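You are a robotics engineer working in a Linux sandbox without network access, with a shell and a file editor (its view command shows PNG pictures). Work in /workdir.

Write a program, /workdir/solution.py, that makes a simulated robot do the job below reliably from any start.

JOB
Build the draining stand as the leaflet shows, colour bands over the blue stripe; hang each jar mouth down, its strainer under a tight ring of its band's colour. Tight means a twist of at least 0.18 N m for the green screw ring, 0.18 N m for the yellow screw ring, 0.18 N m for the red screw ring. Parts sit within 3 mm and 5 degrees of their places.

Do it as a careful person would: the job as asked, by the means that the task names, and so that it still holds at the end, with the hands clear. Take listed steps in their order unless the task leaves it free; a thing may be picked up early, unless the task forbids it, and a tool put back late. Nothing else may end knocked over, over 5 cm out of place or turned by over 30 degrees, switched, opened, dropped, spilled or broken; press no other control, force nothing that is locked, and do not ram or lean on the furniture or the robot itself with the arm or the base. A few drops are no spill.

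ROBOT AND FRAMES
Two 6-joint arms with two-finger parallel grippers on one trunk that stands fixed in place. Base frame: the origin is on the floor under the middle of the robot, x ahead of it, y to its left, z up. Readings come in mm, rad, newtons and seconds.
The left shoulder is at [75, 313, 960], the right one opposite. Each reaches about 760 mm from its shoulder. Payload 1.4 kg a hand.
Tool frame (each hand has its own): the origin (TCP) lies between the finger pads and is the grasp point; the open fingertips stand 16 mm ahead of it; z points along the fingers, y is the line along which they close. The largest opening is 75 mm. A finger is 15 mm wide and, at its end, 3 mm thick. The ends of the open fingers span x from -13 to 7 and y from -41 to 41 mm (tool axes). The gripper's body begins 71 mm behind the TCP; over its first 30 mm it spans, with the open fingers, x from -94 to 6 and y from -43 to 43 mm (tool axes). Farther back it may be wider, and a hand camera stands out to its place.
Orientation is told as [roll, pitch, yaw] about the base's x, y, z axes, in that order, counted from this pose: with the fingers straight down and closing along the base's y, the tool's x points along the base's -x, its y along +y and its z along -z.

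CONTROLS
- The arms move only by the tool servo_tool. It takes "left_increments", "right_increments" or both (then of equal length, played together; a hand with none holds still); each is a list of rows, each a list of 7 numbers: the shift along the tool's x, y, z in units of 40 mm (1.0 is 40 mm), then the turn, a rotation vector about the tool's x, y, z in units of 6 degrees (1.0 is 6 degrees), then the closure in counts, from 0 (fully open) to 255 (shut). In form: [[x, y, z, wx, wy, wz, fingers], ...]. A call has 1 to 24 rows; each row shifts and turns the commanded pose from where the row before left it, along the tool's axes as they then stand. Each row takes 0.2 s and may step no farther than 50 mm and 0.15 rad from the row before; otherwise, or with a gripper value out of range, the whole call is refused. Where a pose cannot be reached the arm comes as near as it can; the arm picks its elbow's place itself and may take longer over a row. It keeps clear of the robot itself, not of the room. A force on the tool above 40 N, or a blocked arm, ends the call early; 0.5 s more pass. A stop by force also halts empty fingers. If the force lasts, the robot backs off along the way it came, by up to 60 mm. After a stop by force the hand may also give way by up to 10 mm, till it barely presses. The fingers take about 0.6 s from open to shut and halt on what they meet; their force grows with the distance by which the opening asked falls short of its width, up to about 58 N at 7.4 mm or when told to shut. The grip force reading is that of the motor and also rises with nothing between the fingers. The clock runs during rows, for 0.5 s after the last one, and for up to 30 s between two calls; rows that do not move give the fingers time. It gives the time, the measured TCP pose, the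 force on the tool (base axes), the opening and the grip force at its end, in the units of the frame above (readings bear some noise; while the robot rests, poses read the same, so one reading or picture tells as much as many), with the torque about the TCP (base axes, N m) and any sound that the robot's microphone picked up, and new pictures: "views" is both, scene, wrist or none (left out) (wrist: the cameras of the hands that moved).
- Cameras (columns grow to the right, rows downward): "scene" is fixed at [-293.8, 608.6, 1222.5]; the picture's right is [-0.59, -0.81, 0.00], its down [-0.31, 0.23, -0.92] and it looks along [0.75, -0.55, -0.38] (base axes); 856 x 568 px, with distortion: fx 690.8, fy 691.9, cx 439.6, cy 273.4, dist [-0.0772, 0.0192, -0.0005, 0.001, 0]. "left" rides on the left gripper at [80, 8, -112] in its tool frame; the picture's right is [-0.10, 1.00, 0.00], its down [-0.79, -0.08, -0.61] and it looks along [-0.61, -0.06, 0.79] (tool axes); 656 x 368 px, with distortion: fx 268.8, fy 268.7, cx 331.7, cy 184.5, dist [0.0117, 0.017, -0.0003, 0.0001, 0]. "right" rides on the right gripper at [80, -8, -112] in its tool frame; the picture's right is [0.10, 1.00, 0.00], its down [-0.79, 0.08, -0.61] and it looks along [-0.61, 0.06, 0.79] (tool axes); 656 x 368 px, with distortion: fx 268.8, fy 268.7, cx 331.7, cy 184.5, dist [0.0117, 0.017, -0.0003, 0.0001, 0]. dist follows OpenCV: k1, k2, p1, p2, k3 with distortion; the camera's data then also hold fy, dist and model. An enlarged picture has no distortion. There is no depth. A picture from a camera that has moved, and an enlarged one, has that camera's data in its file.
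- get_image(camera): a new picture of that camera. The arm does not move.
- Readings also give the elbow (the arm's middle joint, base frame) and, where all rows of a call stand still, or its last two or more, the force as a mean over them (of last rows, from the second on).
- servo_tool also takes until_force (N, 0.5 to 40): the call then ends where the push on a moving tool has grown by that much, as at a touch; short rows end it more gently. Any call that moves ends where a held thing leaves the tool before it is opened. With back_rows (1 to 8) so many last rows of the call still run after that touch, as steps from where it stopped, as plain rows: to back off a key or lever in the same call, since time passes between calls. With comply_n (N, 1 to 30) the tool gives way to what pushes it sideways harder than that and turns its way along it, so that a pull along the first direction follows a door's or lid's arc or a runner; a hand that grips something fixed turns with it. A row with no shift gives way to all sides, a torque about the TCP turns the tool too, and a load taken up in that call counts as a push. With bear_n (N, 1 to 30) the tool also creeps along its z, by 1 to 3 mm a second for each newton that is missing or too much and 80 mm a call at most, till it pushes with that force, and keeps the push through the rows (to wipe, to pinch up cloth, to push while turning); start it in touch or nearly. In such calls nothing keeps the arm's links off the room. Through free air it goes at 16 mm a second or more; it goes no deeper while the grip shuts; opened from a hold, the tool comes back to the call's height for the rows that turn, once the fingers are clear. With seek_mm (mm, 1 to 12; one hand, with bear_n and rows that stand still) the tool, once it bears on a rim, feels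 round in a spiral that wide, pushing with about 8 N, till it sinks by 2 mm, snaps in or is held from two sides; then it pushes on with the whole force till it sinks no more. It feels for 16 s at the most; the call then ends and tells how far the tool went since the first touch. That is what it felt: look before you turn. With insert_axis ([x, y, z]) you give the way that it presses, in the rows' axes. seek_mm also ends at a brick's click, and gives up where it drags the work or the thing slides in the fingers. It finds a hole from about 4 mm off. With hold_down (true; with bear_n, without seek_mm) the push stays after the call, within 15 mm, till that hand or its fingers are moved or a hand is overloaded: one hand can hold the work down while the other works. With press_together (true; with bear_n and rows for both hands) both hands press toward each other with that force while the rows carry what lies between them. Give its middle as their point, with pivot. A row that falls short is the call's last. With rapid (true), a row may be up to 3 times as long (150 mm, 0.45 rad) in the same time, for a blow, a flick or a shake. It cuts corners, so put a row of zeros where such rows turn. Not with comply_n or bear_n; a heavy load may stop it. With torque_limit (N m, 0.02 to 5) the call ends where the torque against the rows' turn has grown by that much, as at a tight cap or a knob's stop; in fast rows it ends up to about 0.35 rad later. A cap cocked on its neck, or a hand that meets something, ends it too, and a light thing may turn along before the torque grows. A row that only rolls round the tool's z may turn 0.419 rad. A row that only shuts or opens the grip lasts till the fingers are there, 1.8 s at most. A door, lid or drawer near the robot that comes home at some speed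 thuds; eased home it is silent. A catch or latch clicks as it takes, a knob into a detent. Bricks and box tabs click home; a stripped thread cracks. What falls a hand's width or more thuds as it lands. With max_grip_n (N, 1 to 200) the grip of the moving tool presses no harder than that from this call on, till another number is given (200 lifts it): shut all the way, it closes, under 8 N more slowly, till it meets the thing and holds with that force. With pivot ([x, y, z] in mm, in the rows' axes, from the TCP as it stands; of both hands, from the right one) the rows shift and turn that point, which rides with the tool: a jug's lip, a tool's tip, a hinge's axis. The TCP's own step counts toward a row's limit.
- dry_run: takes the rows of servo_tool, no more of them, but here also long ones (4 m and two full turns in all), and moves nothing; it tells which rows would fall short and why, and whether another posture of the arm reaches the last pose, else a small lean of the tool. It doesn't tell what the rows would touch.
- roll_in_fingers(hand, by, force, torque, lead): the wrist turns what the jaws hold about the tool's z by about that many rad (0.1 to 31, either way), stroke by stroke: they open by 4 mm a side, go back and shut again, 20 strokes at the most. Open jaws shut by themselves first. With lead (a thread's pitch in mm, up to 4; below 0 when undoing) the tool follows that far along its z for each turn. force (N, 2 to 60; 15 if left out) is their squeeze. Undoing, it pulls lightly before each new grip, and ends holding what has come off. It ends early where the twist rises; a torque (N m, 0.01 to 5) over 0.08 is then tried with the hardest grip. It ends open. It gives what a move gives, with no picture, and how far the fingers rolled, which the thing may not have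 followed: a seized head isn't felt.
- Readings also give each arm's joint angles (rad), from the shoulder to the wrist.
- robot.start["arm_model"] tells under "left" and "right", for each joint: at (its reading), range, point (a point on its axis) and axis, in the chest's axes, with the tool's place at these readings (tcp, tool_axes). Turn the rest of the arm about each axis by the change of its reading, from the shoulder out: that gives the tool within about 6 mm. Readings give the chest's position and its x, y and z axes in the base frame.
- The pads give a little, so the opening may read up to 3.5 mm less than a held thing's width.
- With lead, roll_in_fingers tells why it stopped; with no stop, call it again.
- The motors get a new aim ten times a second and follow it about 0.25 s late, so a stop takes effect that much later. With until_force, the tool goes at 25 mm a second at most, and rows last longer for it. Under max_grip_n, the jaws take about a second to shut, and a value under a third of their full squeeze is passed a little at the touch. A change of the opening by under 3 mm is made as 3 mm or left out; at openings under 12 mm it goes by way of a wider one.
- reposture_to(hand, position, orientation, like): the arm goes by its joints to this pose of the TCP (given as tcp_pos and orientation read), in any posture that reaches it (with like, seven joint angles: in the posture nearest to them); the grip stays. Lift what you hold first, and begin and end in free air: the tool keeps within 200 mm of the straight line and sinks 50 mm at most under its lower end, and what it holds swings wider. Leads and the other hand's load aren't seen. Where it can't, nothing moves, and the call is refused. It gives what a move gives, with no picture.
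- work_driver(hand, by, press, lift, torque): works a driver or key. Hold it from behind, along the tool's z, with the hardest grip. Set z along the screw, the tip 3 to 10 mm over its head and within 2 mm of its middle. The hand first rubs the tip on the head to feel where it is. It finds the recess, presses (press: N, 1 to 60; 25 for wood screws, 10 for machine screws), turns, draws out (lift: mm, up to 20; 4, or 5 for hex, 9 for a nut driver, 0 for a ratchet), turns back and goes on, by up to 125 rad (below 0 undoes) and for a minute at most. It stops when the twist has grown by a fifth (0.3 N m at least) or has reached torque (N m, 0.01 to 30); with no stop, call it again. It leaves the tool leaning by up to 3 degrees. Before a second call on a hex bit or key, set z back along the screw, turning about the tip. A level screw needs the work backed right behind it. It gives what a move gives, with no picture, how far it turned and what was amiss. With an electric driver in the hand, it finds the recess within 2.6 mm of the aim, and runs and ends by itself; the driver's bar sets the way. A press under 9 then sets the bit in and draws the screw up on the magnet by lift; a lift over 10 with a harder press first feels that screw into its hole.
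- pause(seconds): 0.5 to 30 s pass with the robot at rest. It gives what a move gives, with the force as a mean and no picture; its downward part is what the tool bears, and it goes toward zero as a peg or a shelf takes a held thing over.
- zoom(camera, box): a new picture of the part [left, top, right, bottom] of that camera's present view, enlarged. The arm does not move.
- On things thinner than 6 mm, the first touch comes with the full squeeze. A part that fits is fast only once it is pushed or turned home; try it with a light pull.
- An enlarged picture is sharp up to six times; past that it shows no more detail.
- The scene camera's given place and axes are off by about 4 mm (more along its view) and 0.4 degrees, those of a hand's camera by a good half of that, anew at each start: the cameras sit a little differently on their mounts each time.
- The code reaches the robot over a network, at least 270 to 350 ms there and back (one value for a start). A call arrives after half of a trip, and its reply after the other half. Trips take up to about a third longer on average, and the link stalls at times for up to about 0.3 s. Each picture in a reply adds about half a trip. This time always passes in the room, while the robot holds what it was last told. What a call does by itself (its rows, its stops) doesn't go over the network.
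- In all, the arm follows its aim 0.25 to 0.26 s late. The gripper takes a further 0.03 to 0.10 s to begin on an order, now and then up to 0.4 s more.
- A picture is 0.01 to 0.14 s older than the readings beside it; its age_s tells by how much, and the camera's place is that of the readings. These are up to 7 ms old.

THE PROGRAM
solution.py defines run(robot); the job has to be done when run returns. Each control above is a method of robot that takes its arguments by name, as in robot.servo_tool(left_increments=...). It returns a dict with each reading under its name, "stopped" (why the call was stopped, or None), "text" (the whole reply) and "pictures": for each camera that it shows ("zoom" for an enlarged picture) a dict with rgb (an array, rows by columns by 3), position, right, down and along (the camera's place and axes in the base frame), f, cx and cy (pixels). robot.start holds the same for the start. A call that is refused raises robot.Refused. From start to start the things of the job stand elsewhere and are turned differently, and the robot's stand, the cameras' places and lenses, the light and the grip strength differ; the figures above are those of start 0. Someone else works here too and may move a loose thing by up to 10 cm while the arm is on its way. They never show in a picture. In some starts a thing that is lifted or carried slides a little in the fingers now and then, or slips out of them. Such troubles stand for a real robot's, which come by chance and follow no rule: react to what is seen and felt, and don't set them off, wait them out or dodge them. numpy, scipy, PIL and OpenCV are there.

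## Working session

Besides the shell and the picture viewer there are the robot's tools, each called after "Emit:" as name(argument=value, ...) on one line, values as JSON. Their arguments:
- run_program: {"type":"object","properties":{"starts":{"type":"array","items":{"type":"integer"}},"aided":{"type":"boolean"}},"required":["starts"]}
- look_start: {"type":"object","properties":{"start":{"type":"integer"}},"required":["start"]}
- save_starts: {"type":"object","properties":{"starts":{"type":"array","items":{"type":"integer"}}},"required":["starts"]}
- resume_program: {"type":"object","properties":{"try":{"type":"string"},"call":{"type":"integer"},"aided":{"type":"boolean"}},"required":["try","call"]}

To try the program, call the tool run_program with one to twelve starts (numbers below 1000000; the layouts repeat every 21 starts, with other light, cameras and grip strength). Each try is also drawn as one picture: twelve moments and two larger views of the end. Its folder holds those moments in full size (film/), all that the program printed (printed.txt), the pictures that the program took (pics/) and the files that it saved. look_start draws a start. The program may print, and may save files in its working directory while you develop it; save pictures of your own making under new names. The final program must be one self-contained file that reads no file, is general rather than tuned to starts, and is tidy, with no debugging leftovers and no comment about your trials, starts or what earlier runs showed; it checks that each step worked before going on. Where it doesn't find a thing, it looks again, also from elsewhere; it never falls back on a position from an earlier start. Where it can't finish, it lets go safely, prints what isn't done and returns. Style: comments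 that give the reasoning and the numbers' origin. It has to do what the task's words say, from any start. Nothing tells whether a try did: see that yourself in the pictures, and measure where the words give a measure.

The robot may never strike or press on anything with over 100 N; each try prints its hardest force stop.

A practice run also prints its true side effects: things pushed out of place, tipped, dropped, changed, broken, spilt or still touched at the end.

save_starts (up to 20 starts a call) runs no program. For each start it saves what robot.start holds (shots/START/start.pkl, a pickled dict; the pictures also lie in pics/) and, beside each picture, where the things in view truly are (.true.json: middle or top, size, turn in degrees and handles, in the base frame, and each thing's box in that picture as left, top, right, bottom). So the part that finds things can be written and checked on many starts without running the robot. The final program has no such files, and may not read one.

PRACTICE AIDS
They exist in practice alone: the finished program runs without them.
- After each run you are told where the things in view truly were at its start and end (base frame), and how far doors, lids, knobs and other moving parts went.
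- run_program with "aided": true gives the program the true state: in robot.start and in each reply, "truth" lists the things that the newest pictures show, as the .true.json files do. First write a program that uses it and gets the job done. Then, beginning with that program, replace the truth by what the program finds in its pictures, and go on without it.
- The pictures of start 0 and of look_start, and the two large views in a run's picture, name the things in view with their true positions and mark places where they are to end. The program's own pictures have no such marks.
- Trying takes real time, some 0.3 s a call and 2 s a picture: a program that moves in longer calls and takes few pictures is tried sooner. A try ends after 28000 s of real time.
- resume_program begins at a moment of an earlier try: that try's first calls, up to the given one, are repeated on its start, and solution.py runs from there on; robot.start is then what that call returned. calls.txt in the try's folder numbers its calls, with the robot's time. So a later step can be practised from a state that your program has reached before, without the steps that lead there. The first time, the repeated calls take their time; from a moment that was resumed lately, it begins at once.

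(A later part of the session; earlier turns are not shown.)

View /workdir/view/a.png

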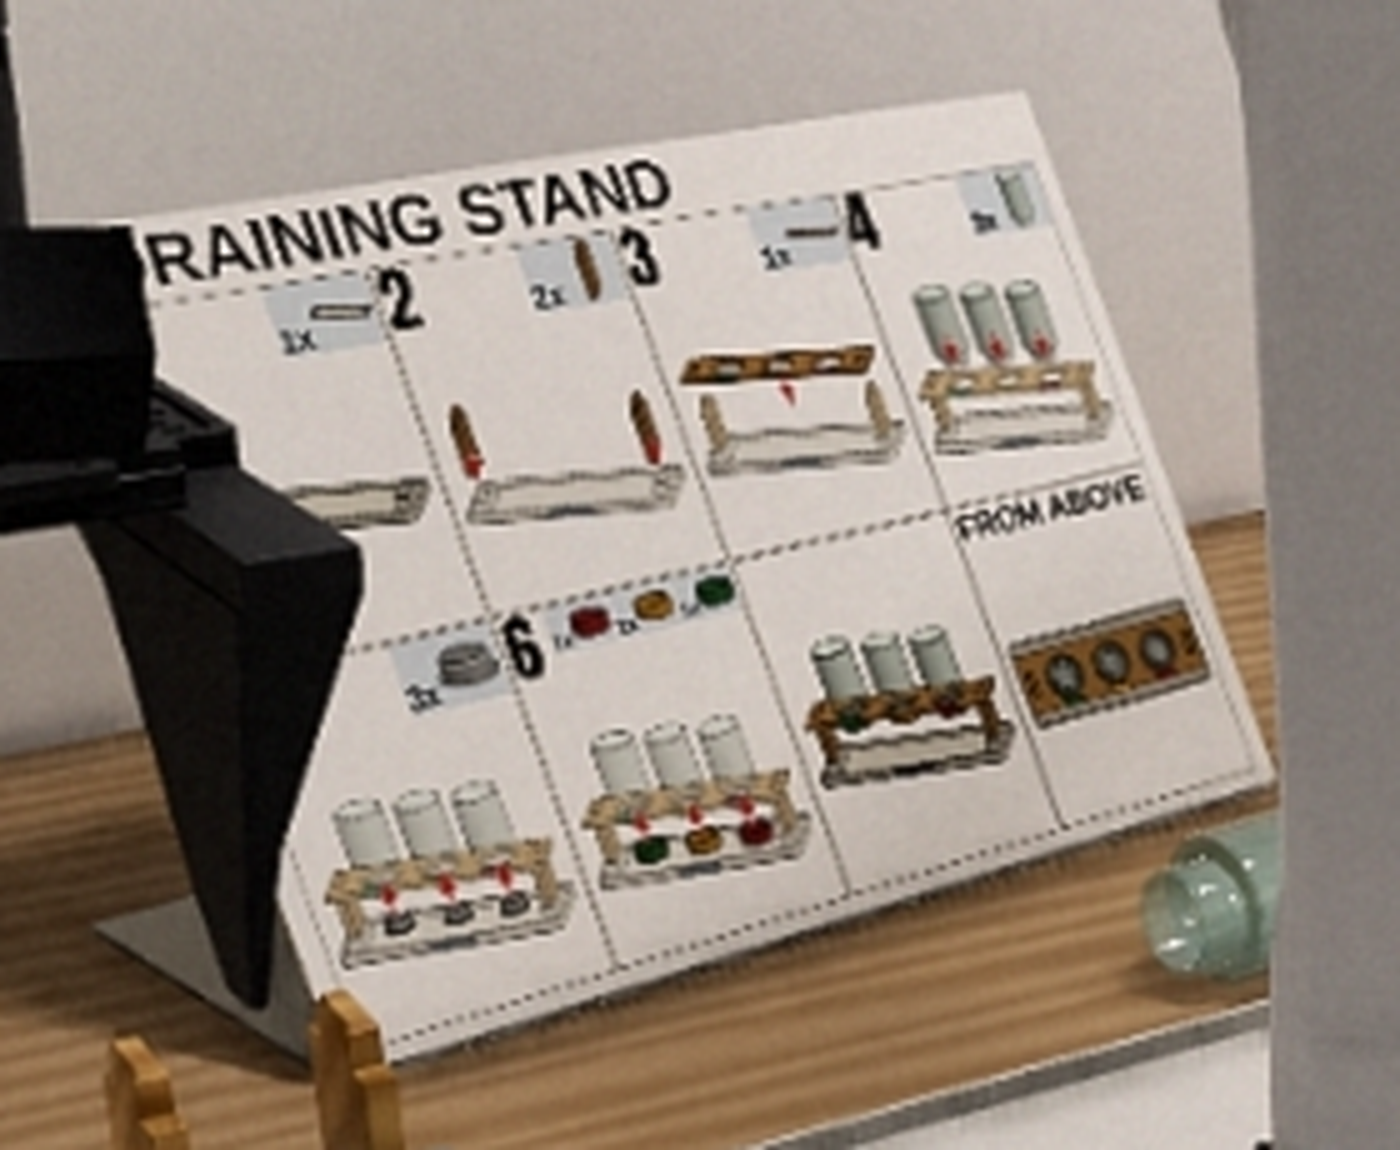

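View /workdir/view/b.png

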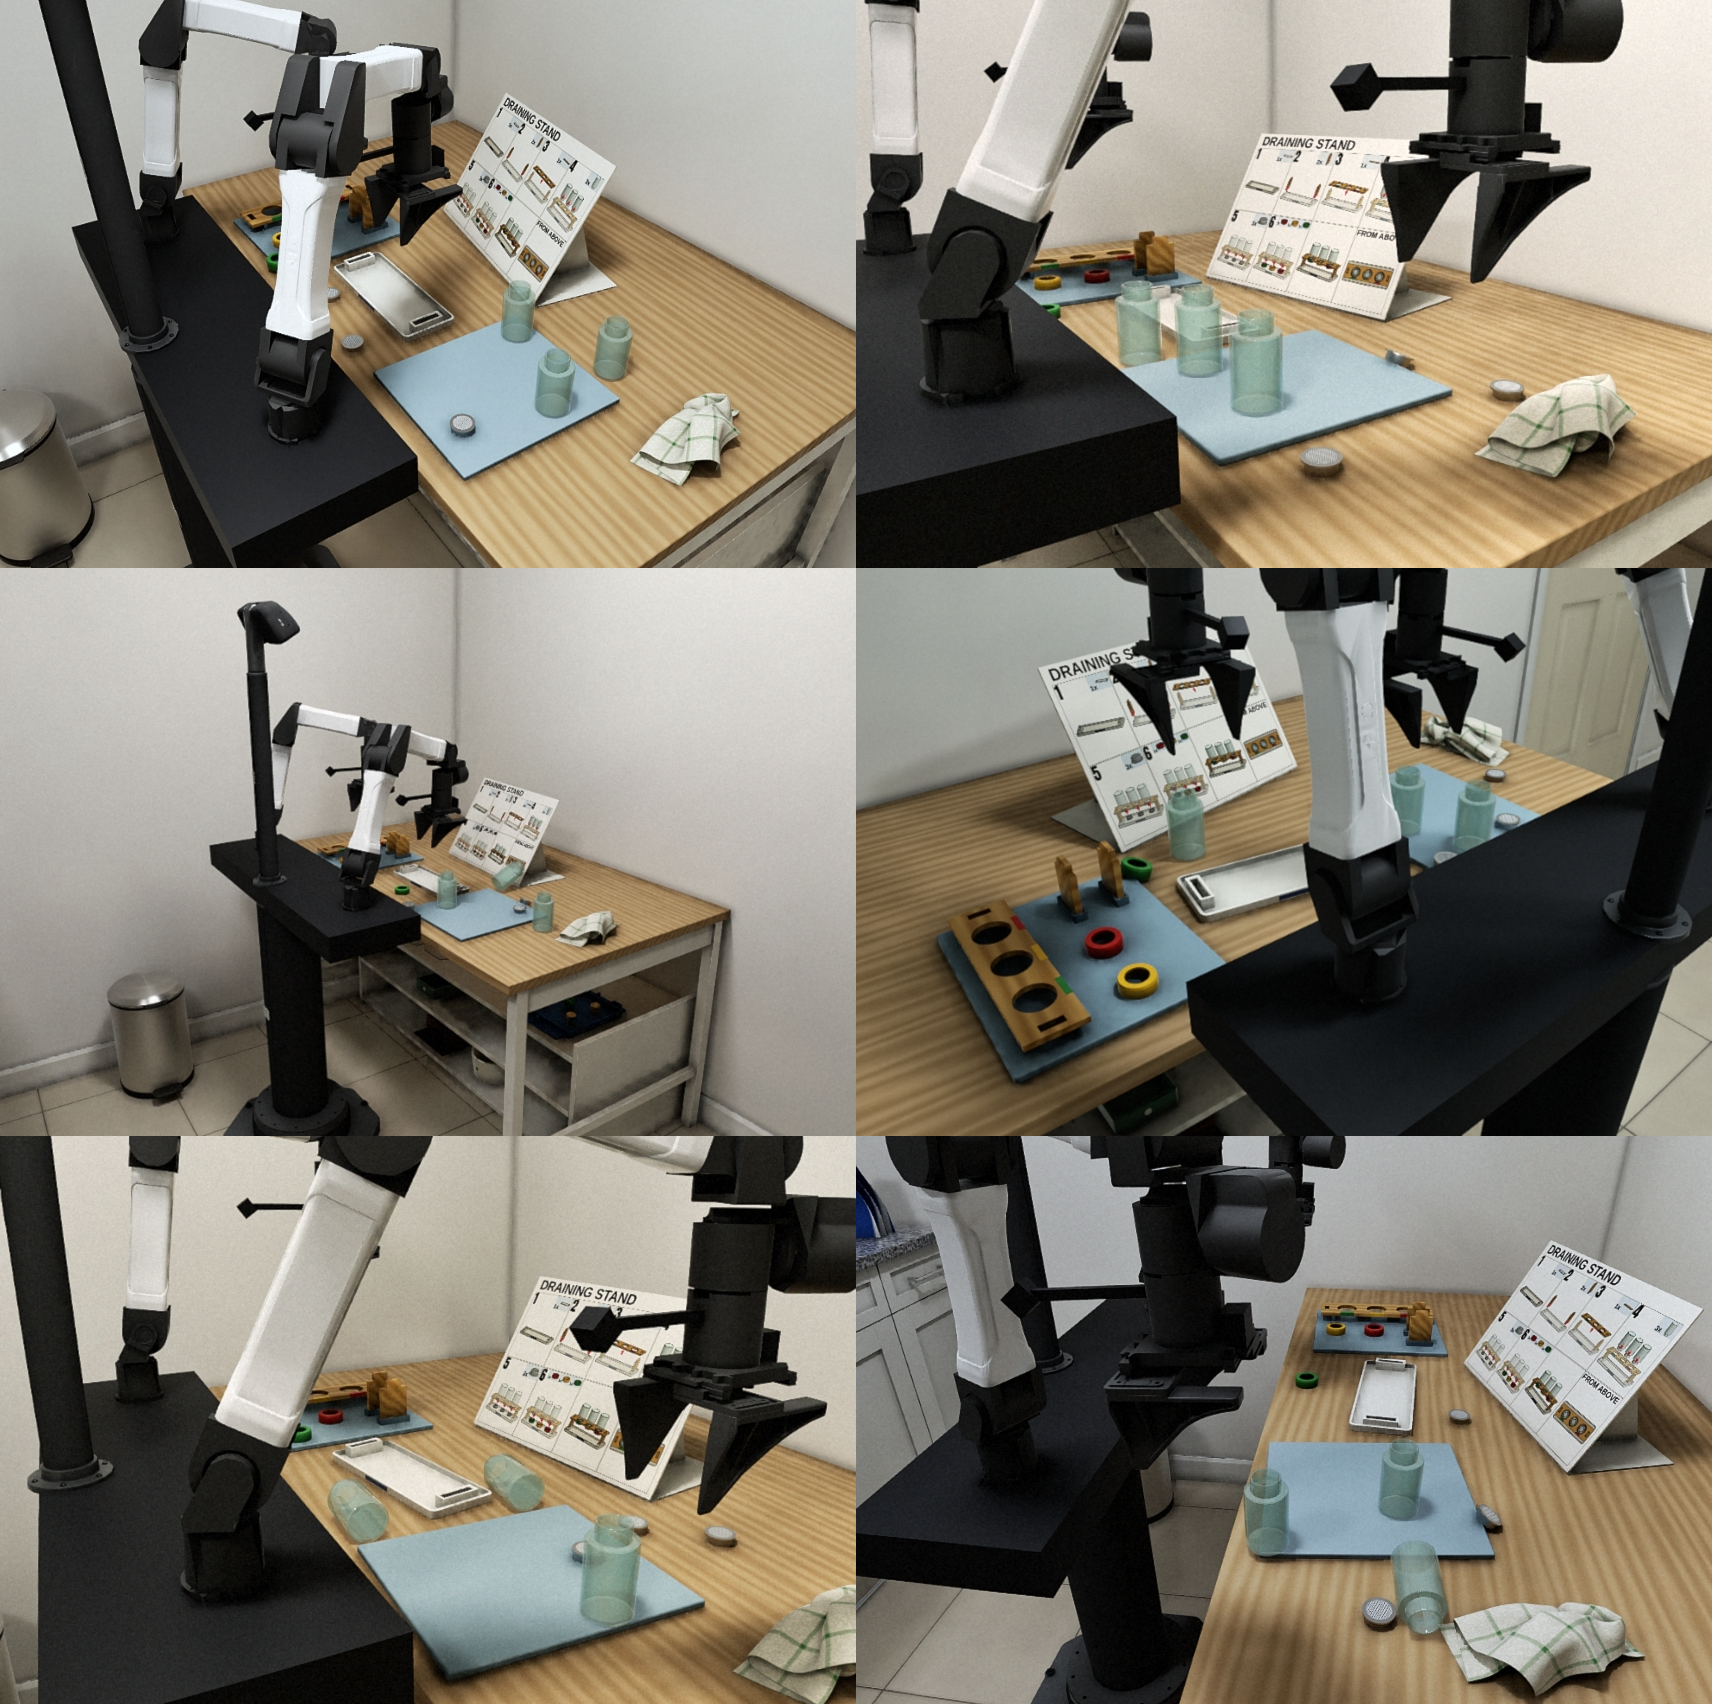

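```bash
cd /workdir; python3 -c "
import json
for s in range(21):
    th={}
    for c in ('scene','left','right'):
        d=json.load(open(f'shots/{s}/pics/000_{c}.true.json'))
        for t in d['things']:
            th[(t['name'],tuple(t.get('centre',t.get('top',[0]))))]=t
    print('start',s, json.load(open(f'shots/{s}/pics/000_scene.json'))['position'])
    out={}
    for k,t in sorted(th.items()):
        if 'size' not in t: print('   ??',t); continue
        out.setdefault(t['name'].replace('draining stand parts ','').replace('sprouting ','').replace(' screw ring','').replace('mesh ',''),[]).append('(%d %d %d y%d%s)'%(*t['centre'],t['yaw'],' T%d'%t['tilt'] if t['tilt'] else ''))
    print('   ',' '.join(k+':'+''.join(v) for k,v in out.items()))
"
```

```text
start 0 [-293.8, 608.6, 1222.5]
    board:(508 -247 740 y-88)(510 410 748 y-92) drip dish:(540 90 746 y-90) green:(341 226 743 y-156) holed bar:(513 490 765 y-2) strainer:(430 -221 751 y-97)(556 -284 751 y-175)(780 -371 741 y47) red:(499 380 753 y-92) jar:(425 72 786 y-129)(644 -43 762 y4 T90)(646 -256 796 y46) stand leg:(597 317 785 y-92)(599 377 785 y-92) yellow:(409 383 753 y-92)
start 1 [-172.8, -972.0, 1537.1]
    board:(404 -282 740 y-92)(407 357 748 y-89) drip dish:(403 39 746 y-90) green:(264 252 753 y32) holed bar:(406 437 765 y1) strainer:(267 -58 741 y14)(303 98 741 y176)(304 -335 751 y14) red:(398 327 753 y-89) jar:(448 -374 796 y-58)(519 -199 796 y-54)(592 -356 786 y91) stand leg:(498 329 785 y-89)(499 269 785 y-89) yellow:(308 325 753 y-89)
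start 2 [-23.1, -840.6, 1057.4]
   ?? {'name': 'napkin', 'centre': [581.0, -443.0, 757.0], 'corners': [[471.0, -418.0, 736.0], [495.0, -493.0, 738.0], [689.0, -446.0, 741.0], [667.0, -389.0, 736.0]], 'top_z': 792.0, 'own_corners': [[689.0, -446.0, 741.0], [591.0, -408.0, 735.0], [471.0, -418.0, 736.0], [561.0, -502.0, 736.0]], 'lies_open': 0.16, 'box': [286, 139, 357, 248]}
    board:(410 -170 740 y-90)(410 450 748 y-90) drip dish:(440 140 746 y-90) green:(263 268 743 y54) holed bar:(410 530 765 y0) strainer:(336 -358 741 y51)(570 -200 747 y47 T26)(609 -340 741 y-36) red:(400 420 753 y-90) jar:(311 2 786 y-45)(349 -224 796 y-131)(349 -92 796 y-95) stand leg:(500 360 785 y-90)(500 420 785 y-90) yellow:(310 420 753 y-90)
start 3 [-711.1, -1800.1, 1510.8]
    board:(459 -261 740 y-90)(460 378 748 y-89) drip dish:(497 35 746 y-89) green:(377 8 743 y178) holed bar:(458 458 765 y1) strainer:(313 -134 751 y-162)(557 -333 751 y102)(620 -284 747 y-79 T25) red:(450 348 753 y-89) jar:(414 -181 796 y-110)(544 -446 786 y-117)(670 -147 781 y-87 T65) stand leg:(550 350 785 y-89)(551 290 785 y-89) yellow:(360 346 753 y-89)
start 4 [-308.0, 664.1, 1298.1]
    board:(410 -170 740 y-90)(410 450 748 y-90) drip dish:(407 143 746 y-100) green:(538 307 751 y63 T20) holed bar:(410 530 765 y0) strainer:(273 -58 751 y131)(296 -228 751 y-143)(436 -373 741 y-150) red:(400 420 753 y-90) jar:(290 -132 796 y175)(392 -89 796 y-151)(552 212 786 y34) stand leg:(500 360 785 y-90)(500 420 785 y-90) yellow:(310 420 753 y-90)
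start 5 [-26.4, -827.9, 1156.5]
   ?? {'name': 'napkin', 'centre': [581.0, -493.0, 757.0], 'corners': [[471.0, -468.0, 736.0], [495.0, -543.0, 738.0], [689.0, -496.0, 741.0], [667.0, -439.0, 736.0]], 'top_z': 792.0, 'own_corners': [[689.0, -496.0, 741.0], [591.0, -458.0, 735.0], [471.0, -468.0, 736.0], [561.0, -552.0, 736.0]], 'lies_open': 0.16, 'box': [261, 149, 332, 259]}
    board:(394 -232 740 y-94)(402 421 748 y-90) drip dish:(407 94 746 y-81) green:(309 322 753 y-64) holed bar:(402 501 765 y0) strainer:(480 -245 751 y1)(590 -200 741 y72)(665 -276 741 y-61) red:(392 391 753 y-90) jar:(279 -20 762 y177 T90)(425 -344 796 y95)(508 -36 763 y173 T90) stand leg:(492 391 785 y-90)(493 331 785 y-90) yellow:(302 391 753 y-90)
start 6 [460.0, -851.5, 1260.7]
    board:(492 -135 740 y-84) drip dish:(525 186 746 y-96) green:(370 226 743 y-117) holed bar:(511 606 765 y2) strainer:(505 -364 741 y66)(654 109 741 y-56)(655 -183 748 y-1 T32) red:(505 496 753 y-88) jar:(364 -262 796 y98)(534 -172 796 y81)(550 -340 762 y-177 T90) stand leg:(605 499 785 y-88)(607 439 785 y-88) yellow:(415 493 753 y-88)
start 7 [246.9, -1206.1, 1382.6]
    board:(435 -256 740 y-91)(458 425 748 y-91) drip dish:(491 71 746 y-91) green:(379 262 743 y-41) holed bar:(460 505 765 y-1) strainer:(310 -226 751 y119)(368 -4 741 y161)(408 -399 748 y-96 T29) red:(447 395 753 y-91) jar:(494 -175 796 y142)(610 43 786 y123)(647 -204 762 y86 T90) stand leg:(546 332 785 y-91)(547 392 785 y-91) yellow:(357 397 753 y-91)
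start 8 [389.1, -858.1, 1267.2]
    board:(497 -269 740 y-95)(513 368 748 y-89) drip dish:(538 42 746 y-94) green:(419 165 743 y0) holed bar:(511 448 765 y1) strainer:(358 -262 751 y42)(360 85 741 y-155)(456 -226 751 y-91) red:(504 337 753 y-89) jar:(387 -153 796 y-128)(413 -53 786 y-115)(639 -201 796 y98) stand leg:(604 340 785 y-89)(605 280 785 y-89) yellow:(414 335 753 y-89)
start 9 [205.6, 435.8, 1824.6]
   ?? {'name': 'napkin', 'centre': [631.0, -444.0, 757.0], 'corners': [[521.0, -418.0, 736.0], [545.0, -493.0, 738.0], [739.0, -446.0, 741.0], [716.0, -390.0, 736.0]], 'top_z': 792.0, 'own_corners': [[739.0, -446.0, 741.0], [641.0, -408.0, 735.0], [521.0, -418.0, 736.0], [610.0, -502.0, 736.0]], 'lies_open': 0.16, 'box': [244, 207, 299, 276]}
    board:(464 485 748 y-84)(493 -155 740 y-91) drip dish:(490 140 746 y-90) green:(604 184 743 y40) holed bar:(456 564 765 y6) strainer:(314 72 741 y89)(321 152 741 y-40)(621 -82 751 y19) red:(457 454 753 y-84) jar:(373 -33 796 y-175)(409 -348 762 y0 T90)(535 -85 796 y-44) stand leg:(557 464 785 y-84)(563 404 785 y-84) yellow:(368 445 753 y-84)
start 10 [-68.0, -751.1, 1078.6]
    board:(446 -269 740 y-93)(454 345 748 y-91) drip dish:(472 40 746 y-96) green:(507 503 743 y-174) holed bar:(456 425 765 y-1) strainer:(331 70 741 y148)(403 -204 751 y105)(738 -368 741 y-96) red:(444 315 753 y-91) jar:(309 -14 786 y170)(446 -384 796 y-76)(603 -108 786 y-147) stand leg:(542 253 785 y-91)(544 313 785 y-91) yellow:(354 317 753 y-91)
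start 11 [-517.4, -867.0, 1291.6]
    board:(452 386 748 y-92)(460 -294 740 y-86) drip dish:(483 49 746 y-83) green:(363 282 753 y-114) holed bar:(455 466 765 y-2) strainer:(320 -256 751 y-80)(406 -442 748 y134 T29)(465 -216 751 y162) red:(440 356 753 y-92) jar:(323 -186 796 y17)(527 -316 796 y-34)(611 -70 786 y12) stand leg:(538 292 785 y-92)(540 352 785 y-92) yellow:(350 360 753 y-92)
start 12 [-32.9, 386.0, 2195.2]
   ?? {'name': 'napkin', 'centre': [631.0, -443.0, 757.0], 'corners': [[521.0, -418.0, 736.0], [545.0, -493.0, 738.0], [739.0, -446.0, 741.0], [717.0, -389.0, 736.0]], 'top_z': 792.0, 'own_corners': [[739.0, -446.0, 741.0], [641.0, -408.0, 735.0], [521.0, -418.0, 736.0], [611.0, -502.0, 736.0]], 'lies_open': 0.16, 'box': [283, 181, 344, 261]}
    board:(457 -170 740 y-91)(467 462 748 y-88) drip dish:(454 142 746 y-82) green:(330 332 751 y28 T21) holed bar:(464 542 765 y2) strainer:(302 -143 749 y155 T37)(548 -169 751 y87)(657 -361 741 y-99) red:(458 432 753 y-88) jar:(413 -382 762 y-9 T90)(546 -75 796 y52)(640 -217 786 y10) stand leg:(558 436 785 y-88)(561 376 785 y-88) yellow:(368 428 753 y-88)
start 13 [-1096.1, -2122.5, 1792.0]
    board:(459 406 748 y-83)(461 -240 740 y-84) drip dish:(492 85 746 y-91) green:(418 275 753 y98) holed bar:(450 485 765 y7) strainer:(339 -34 741 y66)(387 144 741 y55)(423 -386 749 y-72 T36) red:(453 375 753 y-83) jar:(407 -239 796 y132)(597 1 786 y-5)(666 -142 763 y92 T90) stand leg:(553 387 785 y-83)(560 328 785 y-83) yellow:(364 364 753 y-83)
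start 14 [23.0, -1211.1, 1201.9]
    board:(512 -275 740 y-86)(518 353 748 y-95) drip dish:(540 40 746 y-90) green:(438 -72 743 y50) holed bar:(525 433 765 y-5) strainer:(367 -198 751 y-109)(434 -348 751 y-175)(650 -86 741 y123) red:(506 324 753 y-95) jar:(441 -450 790 y-51 T11)(656 -223 796 y176)(744 -335 762 y93 T90) stand leg:(601 256 785 y-95)(606 316 785 y-95) yellow:(416 331 753 y-95)
start 15 [-668.3, -1170.6, 1319.9]
    board:(515 531 748 y-80)(537 -157 740 y-95) drip dish:(511 174 746 y-84) green:(393 250 743 y149) holed bar:(502 610 765 y10) strainer:(381 148 741 y109)(383 -80 747 y9 T28)(566 -225 751 y-175) red:(510 500 753 y-80) jar:(388 -252 796 y-138)(562 -363 762 y-178 T90)(662 263 786 y-33) stand leg:(609 516 785 y-80)(619 457 785 y-80) yellow:(421 485 753 y-80)
start 16 [-67.5, -807.1, 1192.3]
    draining stand leaflet:(719 8 868 y-87) board:(410 -270 740 y-90)(411 370 748 y-102) drip dish:(443 38 746 y-101) holed bar:(427 449 765 y-12) strainer:(268 -130 749 y-24 T42)(526 -354 751 y-55)(569 -154 748 y132 T29) red:(395 343 753 y-102) jar:(248 -53 786 y55)(391 -451 786 y30)(495 -270 796 y-90) stand leg:(481 264 785 y-102)(493 323 785 y-102)
start 17 [325.8, -793.6, 1268.0]
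    board:(523 -269 740 y-89)(523 376 748 y-99) drip dish:(527 44 746 y-86) green:(381 296 753 y72) holed bar:(535 455 765 y-9) strainer:(418 -283 751 y29)(420 40 741 y-121)(586 -170 751 y-22) red:(508 348 753 y-99) jar:(381 -160 796 y142)(643 53 786 y70)(743 -246 762 y95 T90) stand leg:(598 273 785 y-99)(607 333 785 y-99) yellow:(419 361 753 y-99)
start 18 [270.0, -946.7, 1179.9]
    board:(466 373 748 y-103)(471 -294 740 y-87) drip dish:(488 44 746 y-88) green:(331 43 743 y-113) holed bar:(484 451 765 y-13) strainer:(312 -56 741 y173)(356 -431 751 y147)(536 -168 751 y-114) red:(449 347 753 y-103) jar:(411 -240 796 y17)(426 -333 796 y-51)(611 -9 786 y-122) stand leg:(533 265 785 y-103)(547 324 785 y-103) yellow:(362 367 753 y-103)
start 19 [224.9, -1188.8, 1392.2]
   ?? {'name': 'napkin', 'centre': [631.0, -444.0, 757.0], 'corners': [[521.0, -418.0, 736.0], [545.0, -493.0, 738.0], [739.0, -446.0, 741.0], [716.0, -390.0, 736.0]], 'top_z': 792.0, 'own_corners': [[739.0, -446.0, 741.0], [641.0, -408.0, 735.0], [521.0, -418.0, 736.0], [610.0, -502.0, 736.0]], 'lies_open': 0.16, 'box': [292, 163, 359, 261]}
    board:(455 464 748 y-92)(467 -162 740 y-89) drip dish:(469 142 746 y-83) green:(320 352 753 y34) holed bar:(458 544 765 y-2) strainer:(313 -234 749 y75 T37)(345 -44 751 y47)(476 -265 751 y-179) red:(445 434 753 y-92) jar:(573 -270 796 y-94)(601 5 786 y147)(685 -167 762 y97 T90) stand leg:(543 371 785 y-92)(545 431 785 y-92) yellow:(355 437 753 y-92)
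start 20 [134.1, -839.3, 1273.5]
    board:(396 -287 740 y-84)(412 362 748 y-90) drip dish:(420 42 746 y-94) green:(306 101 743 y51) holed bar:(412 442 765 y0) strainer:(260 -5 741 y33)(281 -359 751 y-128)(409 -416 751 y-179) red:(402 332 753 y-90) jar:(258 -214 796 y7)(490 -375 796 y-9)(628 -367 762 y105 T90) stand leg:(502 272 785 y-90)(502 332 785 y-90) yellow:(312 331 753 y-90)
```

```bash
cd /workdir; cat > solution.py <<'EOF'
import numpy as np, time
from PIL import Image
def run(robot):
    print([m for m in dir(robot) if not m.startswith('_')])
    t=time.time()
    for name,box in dict(a=(190,100,310,200),b=(290,100,410,200),c=(210,200,330,310),d=(310,180,430,280),e=(70,280,290,480),f=(290,250,430,370),g=(490,190,630,310)).items():
        r=robot.zoom(camera='scene',box=list(box))
        p=r['pictures']['zoom']
        print({k:(v if k!='rgb' else v.shape) for k,v in p.items()}, time.time()-t)
        Image.fromarray(p['rgb']).save('z_%s.png'%name)
    print(r['text'])
    r=robot.zoom(camera='left',box=[250,130,380,280])
    p=r['pictures']['zoom']
    print({k:(v if k!='rgb' else v.shape) for k,v in p.items()}, time.time()-t)
    r=robot.servo_tool(left_increments=[[0,0,0.5,0,0,0,0]]*3, views='wrist')
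    print(r['text'], r.keys())
    r=robot.dry_run(left_increments=[[-10,0,0.5,0,0,0,0]]*2)
    print(r['text'], r.keys())
    import os, sys
    print(os.cpu_count(), sys.version)
EOF
```

```text
(no output)
```

Emit:
run_program(starts=[0], aided=true)

```text
start 0: the program ran to its end; ended at 9 s after 10 calls; force stops 0; side effects: none; picture: runs/003_start0/film.png
truly, at the start (base frame, mm): drip dish middle [540.0, 90.0, 746.0], turned -90.0 degrees; holed bar middle [513.0, 490.0, 765.0], turned -2.0 degrees; stand leg middle [599.0, 377.0, 785.0], turned -92.0 degrees; stand leg middle [597.0, 317.0, 785.0], turned -92.0 degrees; sprouting jar middle [425.0, 72.0, 786.0], turned -129.0 degrees; mesh strainer middle [556.0, -284.0, 751.0], turned -175.0 degrees; sprouting jar middle [646.0, -256.0, 796.0], turned 46.0 degrees; mesh strainer middle [780.0, -371.0, 741.0], turned 47.0 degrees; sprouting jar middle [644.0, -43.0, 762.0], turned 4.0 degrees; mesh strainer middle [430.0, -221.0, 751.0], turned -97.0 degrees; green screw ring middle [341.0, 226.0, 743.0], turned -156.0 degrees; yellow screw ring middle [409.0, 383.0, 753.0], turned -92.0 degrees; red screw ring middle [499.0, 380.0, 753.0], turned -92.0 degrees; draining stand parts board middle [510.0, 410.0, 748.0], turned -92.0 degrees; draining stand parts board middle [508.0, -247.0, 740.0], turned -88.0 degrees
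truly, at the end (base frame, mm): drip dish middle [540.0, 90.0, 746.0], turned -90.0 degrees; holed bar middle [513.0, 490.0, 765.0], turned -2.0 degrees; stand leg middle [599.0, 377.0, 785.0], turned -92.0 degrees; stand leg middle [597.0, 317.0, 785.0], turned -92.0 degrees; sprouting jar middle [425.0, 72.0, 786.0], turned -129.0 degrees; mesh strainer middle [556.0, -284.0, 751.0], turned -175.0 degrees; sprouting jar middle [646.0, -256.0, 796.0], turned 46.0 degrees; mesh strainer middle [780.0, -371.0, 741.0], turned 47.0 degrees; sprouting jar middle [644.0, -43.0, 762.0], turned 4.0 degrees; mesh strainer middle [430.0, -221.0, 751.0], turned -97.0 degrees; green screw ring middle [341.0, 226.0, 743.0], turned -156.0 degrees; yellow screw ring middle [409.0, 383.0, 753.0], turned -92.0 degrees; red screw ring middle [499.0, 380.0, 753.0], turned -92.0 degrees; draining stand parts board middle [510.0, 410.0, 748.0], turned -92.0 degrees; draining stand parts board middle [508.0, -247.0, 740.0], turned -88.0 degrees
7453, -0.5475, -0.3804]), 'f': 1906.6, 'cx': 1161.1, 'cy': -18.5, 'age_s': 0.027, 'rgb': (569, 856, 3)} 9.9292311668396
{'position': array([-293.8,  608.6, 1222.5]), 'right': array([-0.592 , -0.8059,  0.    ]), 'down': array([-0.3066,  0.2252, -0.9248]), 'along': array([ 0.7453, -0.5475, -0.3804]), 'f': 3260.7, 'cx': 805.9, 'cy': 110.6, 'age_s': 0.05, 'rgb': (569, 856, 3)} 12.182997941970825
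{'position': array([-293.8,  608.6, 1222.5]), 'right': array([-0.592 , -0.8059,  0.    ]), 'down': array([-0.3066,  0.2252, -0.9248]), 'along': array([ 0.7453, -0.5475, -0.3804]), 'f': 3258.4, 'cx': -142.7, 'cy': 395.2, 'age_s': 0.039, 'rgb': (569, 856, 3)} 14.521832704544067
4.72 times; it has an f, cx and cy of its own
{'position': array([ 160.5,  492.3, 1117.3]), 'right': array([0.0957, 0.9952, 0.0205]), 'down': array([ 0.7872, -0.0883,  0.6103]), 'along': array([ 0.6092, -0.0422, -0.7919]), 'f': 669.1, 'cx': 369.4, 'cy': 135.5, 'age_s': 0.049, 'rgb': (373, 656, 3)} 16.17209792137146
time: 8.5
left_tcp_pos: [239.4, 488.2, 947.9]
left_orientation: [0.023, -0.005, 0.003]
left_ft_force: [1.7, -0.2, 0.6]
left_torque: [-0.02, 0.04, 0.0]
left_grip_width: 74.9
left_gripper_force: 0.0
left_joint angles: [-0.691, 0.068, 0.0, 1.881, 1.173, 1.585, -0.688]
left_elbow: [89.1, 324.0, 1223.0]
right_tcp_pos: [280.3, -436.9, 1006.3]
right_orientation: [-0.014, -0.002, -0.004]
right_ft_force: [0.3, -0.3, 0.8]
right_torque: [-0.01, -0.01, 0.01]
right_grip_width: 74.9
right_gripper_force: 0.1
right_joint angles: [-0.471, 0.093, 0.0, 1.623, 1.417, 1.583, -0.468]
right_elbow: [100.0, -320.1, 1223.0]
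left joints allow a turn about the tool's z of: [1.396, -2.967]
chest position: [0.0, -0.1, 960.0]
chest axes: [[1.0, 0.0, 0.0], [0.0, 1.0, 0.0], [0.0, 0.0, 1.0]] dict_keys(['stopped', 'text', 'time', 'left_tcp_pos', 'left_orientation', 'left_ft_force', 'left_torque', 'left_grip_width', 'left_gripper_force', 'left_joint angles', 'left_elbow', 'right_tcp_pos', 'right_orientation', 'right_ft_force', 'right_torque', 'right_grip_width', 'right_gripper_force', 'right_joint angles', 'right_elbow', "left joints allow a turn about the tool's z of", 'chest position', 'chest axes', 'truth', 'pictures'])
left hand would fall short: row 1, 2 (row 1: joint 4 at its end (1 is at the shoulder); short by 180.0 mm and 0.0 rad; no clear posture reaches the last pose from here) dict_keys(['stopped', 'text', 'left hand would fall short', 'truth', 'pictures'])
2 3.13.15 (main, Aug  5 2026, 12:25:43) [GCC 15.3.0]
```

```bash
cd /workdir; ls -R runs | head -60; cat runs/003_start0/printed.txt | head -20; cat runs/003_start0/calls.txt; python3 -c "
from PIL import Image
ims=[Image.open(f'runs/003_start0/z_{s}.png') for s in 'abcd']
W=Image.new('RGB',(856*2,569*2))
for i,m in enumerate(ims): W.paste(m,(856*(i%2),569*(i//2)))
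W.save('view/a.png')
ims=[Image.open(f'runs/003_start0/z_{s}.png') for s in 'efg']
W=Image.new('RGB',(856*2,569*2))
for i,m in enumerate(ims): W.paste(m,(856*(i%2),569*(i//2)))
W.save('view/b.png')
"
```

```text
runs:
003_start0

runs/003_start0:
calls.txt
film
film.png
pics
printed.txt
solution.py
z_a.png
z_b.png
z_c.png
z_d.png
z_e.png
z_f.png
z_g.png

runs/003_start0/film:
00_0s.png
01_0s.png
02_0s.png
03_6s.png
04_6s.png
05_6s.png
06_6s.png
07_6s.png
08_6s.png
09_9s.png
10_9s.png
11_9s.png

runs/003_start0/pics:
000_left.json
000_left.png
000_right.json
000_right.png
000_scene.json
000_scene.png
001_zoom.json
001_zoom.png
002_zoom.json
002_zoom.png
003_zoom.json
003_zoom.png
004_zoom.json
004_zoom.png
005_zoom.json
005_zoom.png
006_zoom.json
006_zoom.png
007_zoom.json
007_zoom.png
009_zoom.json
009_zoom.png
010_left.json
010_left.png
['Refused', 'start']
{'position': array([-293.8,  608.6, 1222.5]), 'right': array([-0.592 , -0.8059,  0.    ]), 'down': array([-0.3066,  0.2252, -0.9248]), 'along': array([ 0.7453, -0.5475, -0.3804]), 'f': 3844.2, 'cx': 1495.6, 'cy': 977.8, 'age_s': 0.035, 'rgb': (569, 856, 3)} 1.3256347179412842
{'position': array([-293.8,  608.6, 1222.5]), 'right': array([-0.592 , -0.8059,  0.    ]), 'down': array([-0.3066,  0.2252, -0.9248]), 'along': array([ 0.7453, -0.5475, -0.3804]), 'f': 3880.7, 'cx': 935.3, 'cy': 980.7, 'age_s': 0.051, 'rgb': (569, 856, 3)} 3.512829065322876
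{'position': array([-293.8,  608.6, 1222.5]), 'right': array([-0.592 , -0.8059,  0.    ]), 'down': array([-0.3066,  0.2252, -0.9248]), 'along': array([ 0.7453, -0.5475, -0.3804]), 'f': 3541.1, 'cx': 1304.0, 'cy': 379.2, 'age_s': 0.048, 'rgb': (569, 856, 3)} 5.609495162963867
{'position': array([-293.8,  608.6, 1222.5]), 'right': array([-0.592 , -0.8059,  0.    ]), 'down': array([-0.3066,  0.2252, -0.9248]), 'along': array([ 0.7453, -0.5475, -0.3804]), 'f': 3914.6, 'cx': 824.2, 'cy': 530.7, 'age_s': 0.044, 'rgb': (569, 856, 3)} 7.727277517318726
{'position': array([-293.8,  608.6, 1222.5]), 'right': array([-0.592 , -0.8059,  0.    ]), 'down': array([-0.3066,  0.2252, -0.9248]), 'along': array([ 0.7453, -0.5475, -0.3804]), 'f': 1906.6, 'cx': 1161.1, 'cy': -18.5, 'age_s': 0.027, 'rgb': (569, 856, 3)} 9.9292311668396
{'position': array([-293.8,  608.6, 1222.5]), 'right': array([-0.592 , -0.8059,  0.    ]), 'down': array([-0.3066,  0.2252, -0.9248]), 'along': array([ 0.7453, -0.5475, -0.3804]), 'f': 3260.7, 'cx': 805.9, 'cy': 110.6, 'age_s': 0.05, 'rgb': (569, 856, 3)} 12.182997941970825
{'position': array([-293.8,  608.6, 1222.5]), 'right': array([-0.592 , -0.8059,  0.    ]), 'down': array([-0.3066,  0.2252, -0.9248]), 'along': array([ 0.7453, -0.5475, -0.3804]), 'f': 3258.4, 'cx': -142.7, 'cy': 395.2, 'age_s': 0.039, 'rgb': (569, 856, 3)} 14.521832704544067
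4.72 times; it has an f, cx and cy of its own
{'position': array([ 160.5,  492.3, 1117.3]), 'right': array([0.0957, 0.9952, 0.0205]), 'down': array([ 0.7872, -0.0883,  0.6103]), 'along': array([ 0.6092, -0.0422, -0.7919]), 'f': 669.1, 'cx': 369.4, 'cy': 135.5, 'age_s': 0.049, 'rgb': (373, 656, 3)} 16.17209792137146
time: 8.5
left_tcp_pos: [239.4, 488.2, 947.9]
left_orientation: [0.023, -0.005, 0.003]
left_ft_force: [1.7, -0.2, 0.6]
left_torque: [-0.02, 0.04, 0.0]
left_grip_width: 74.9
left_gripper_force: 0.0
left_joint angles: [-0.691, 0.068, 0.0, 1.881, 1.173, 1.585, -0.688]
left_elbow: [89.1, 324.0, 1223.0]
right_tcp_pos: [280.3, -436.9, 1006.3]
1 0.2 s zoom
2 1.2 s zoom
3 2.1 s zoom
4 3.1 s zoom
5 4.0 s zoom
6 4.9 s zoom
7 5.9 s zoom
8 6.8 s zoom
9 8.5 s servo_tool
10 9.1 s dry_run
```

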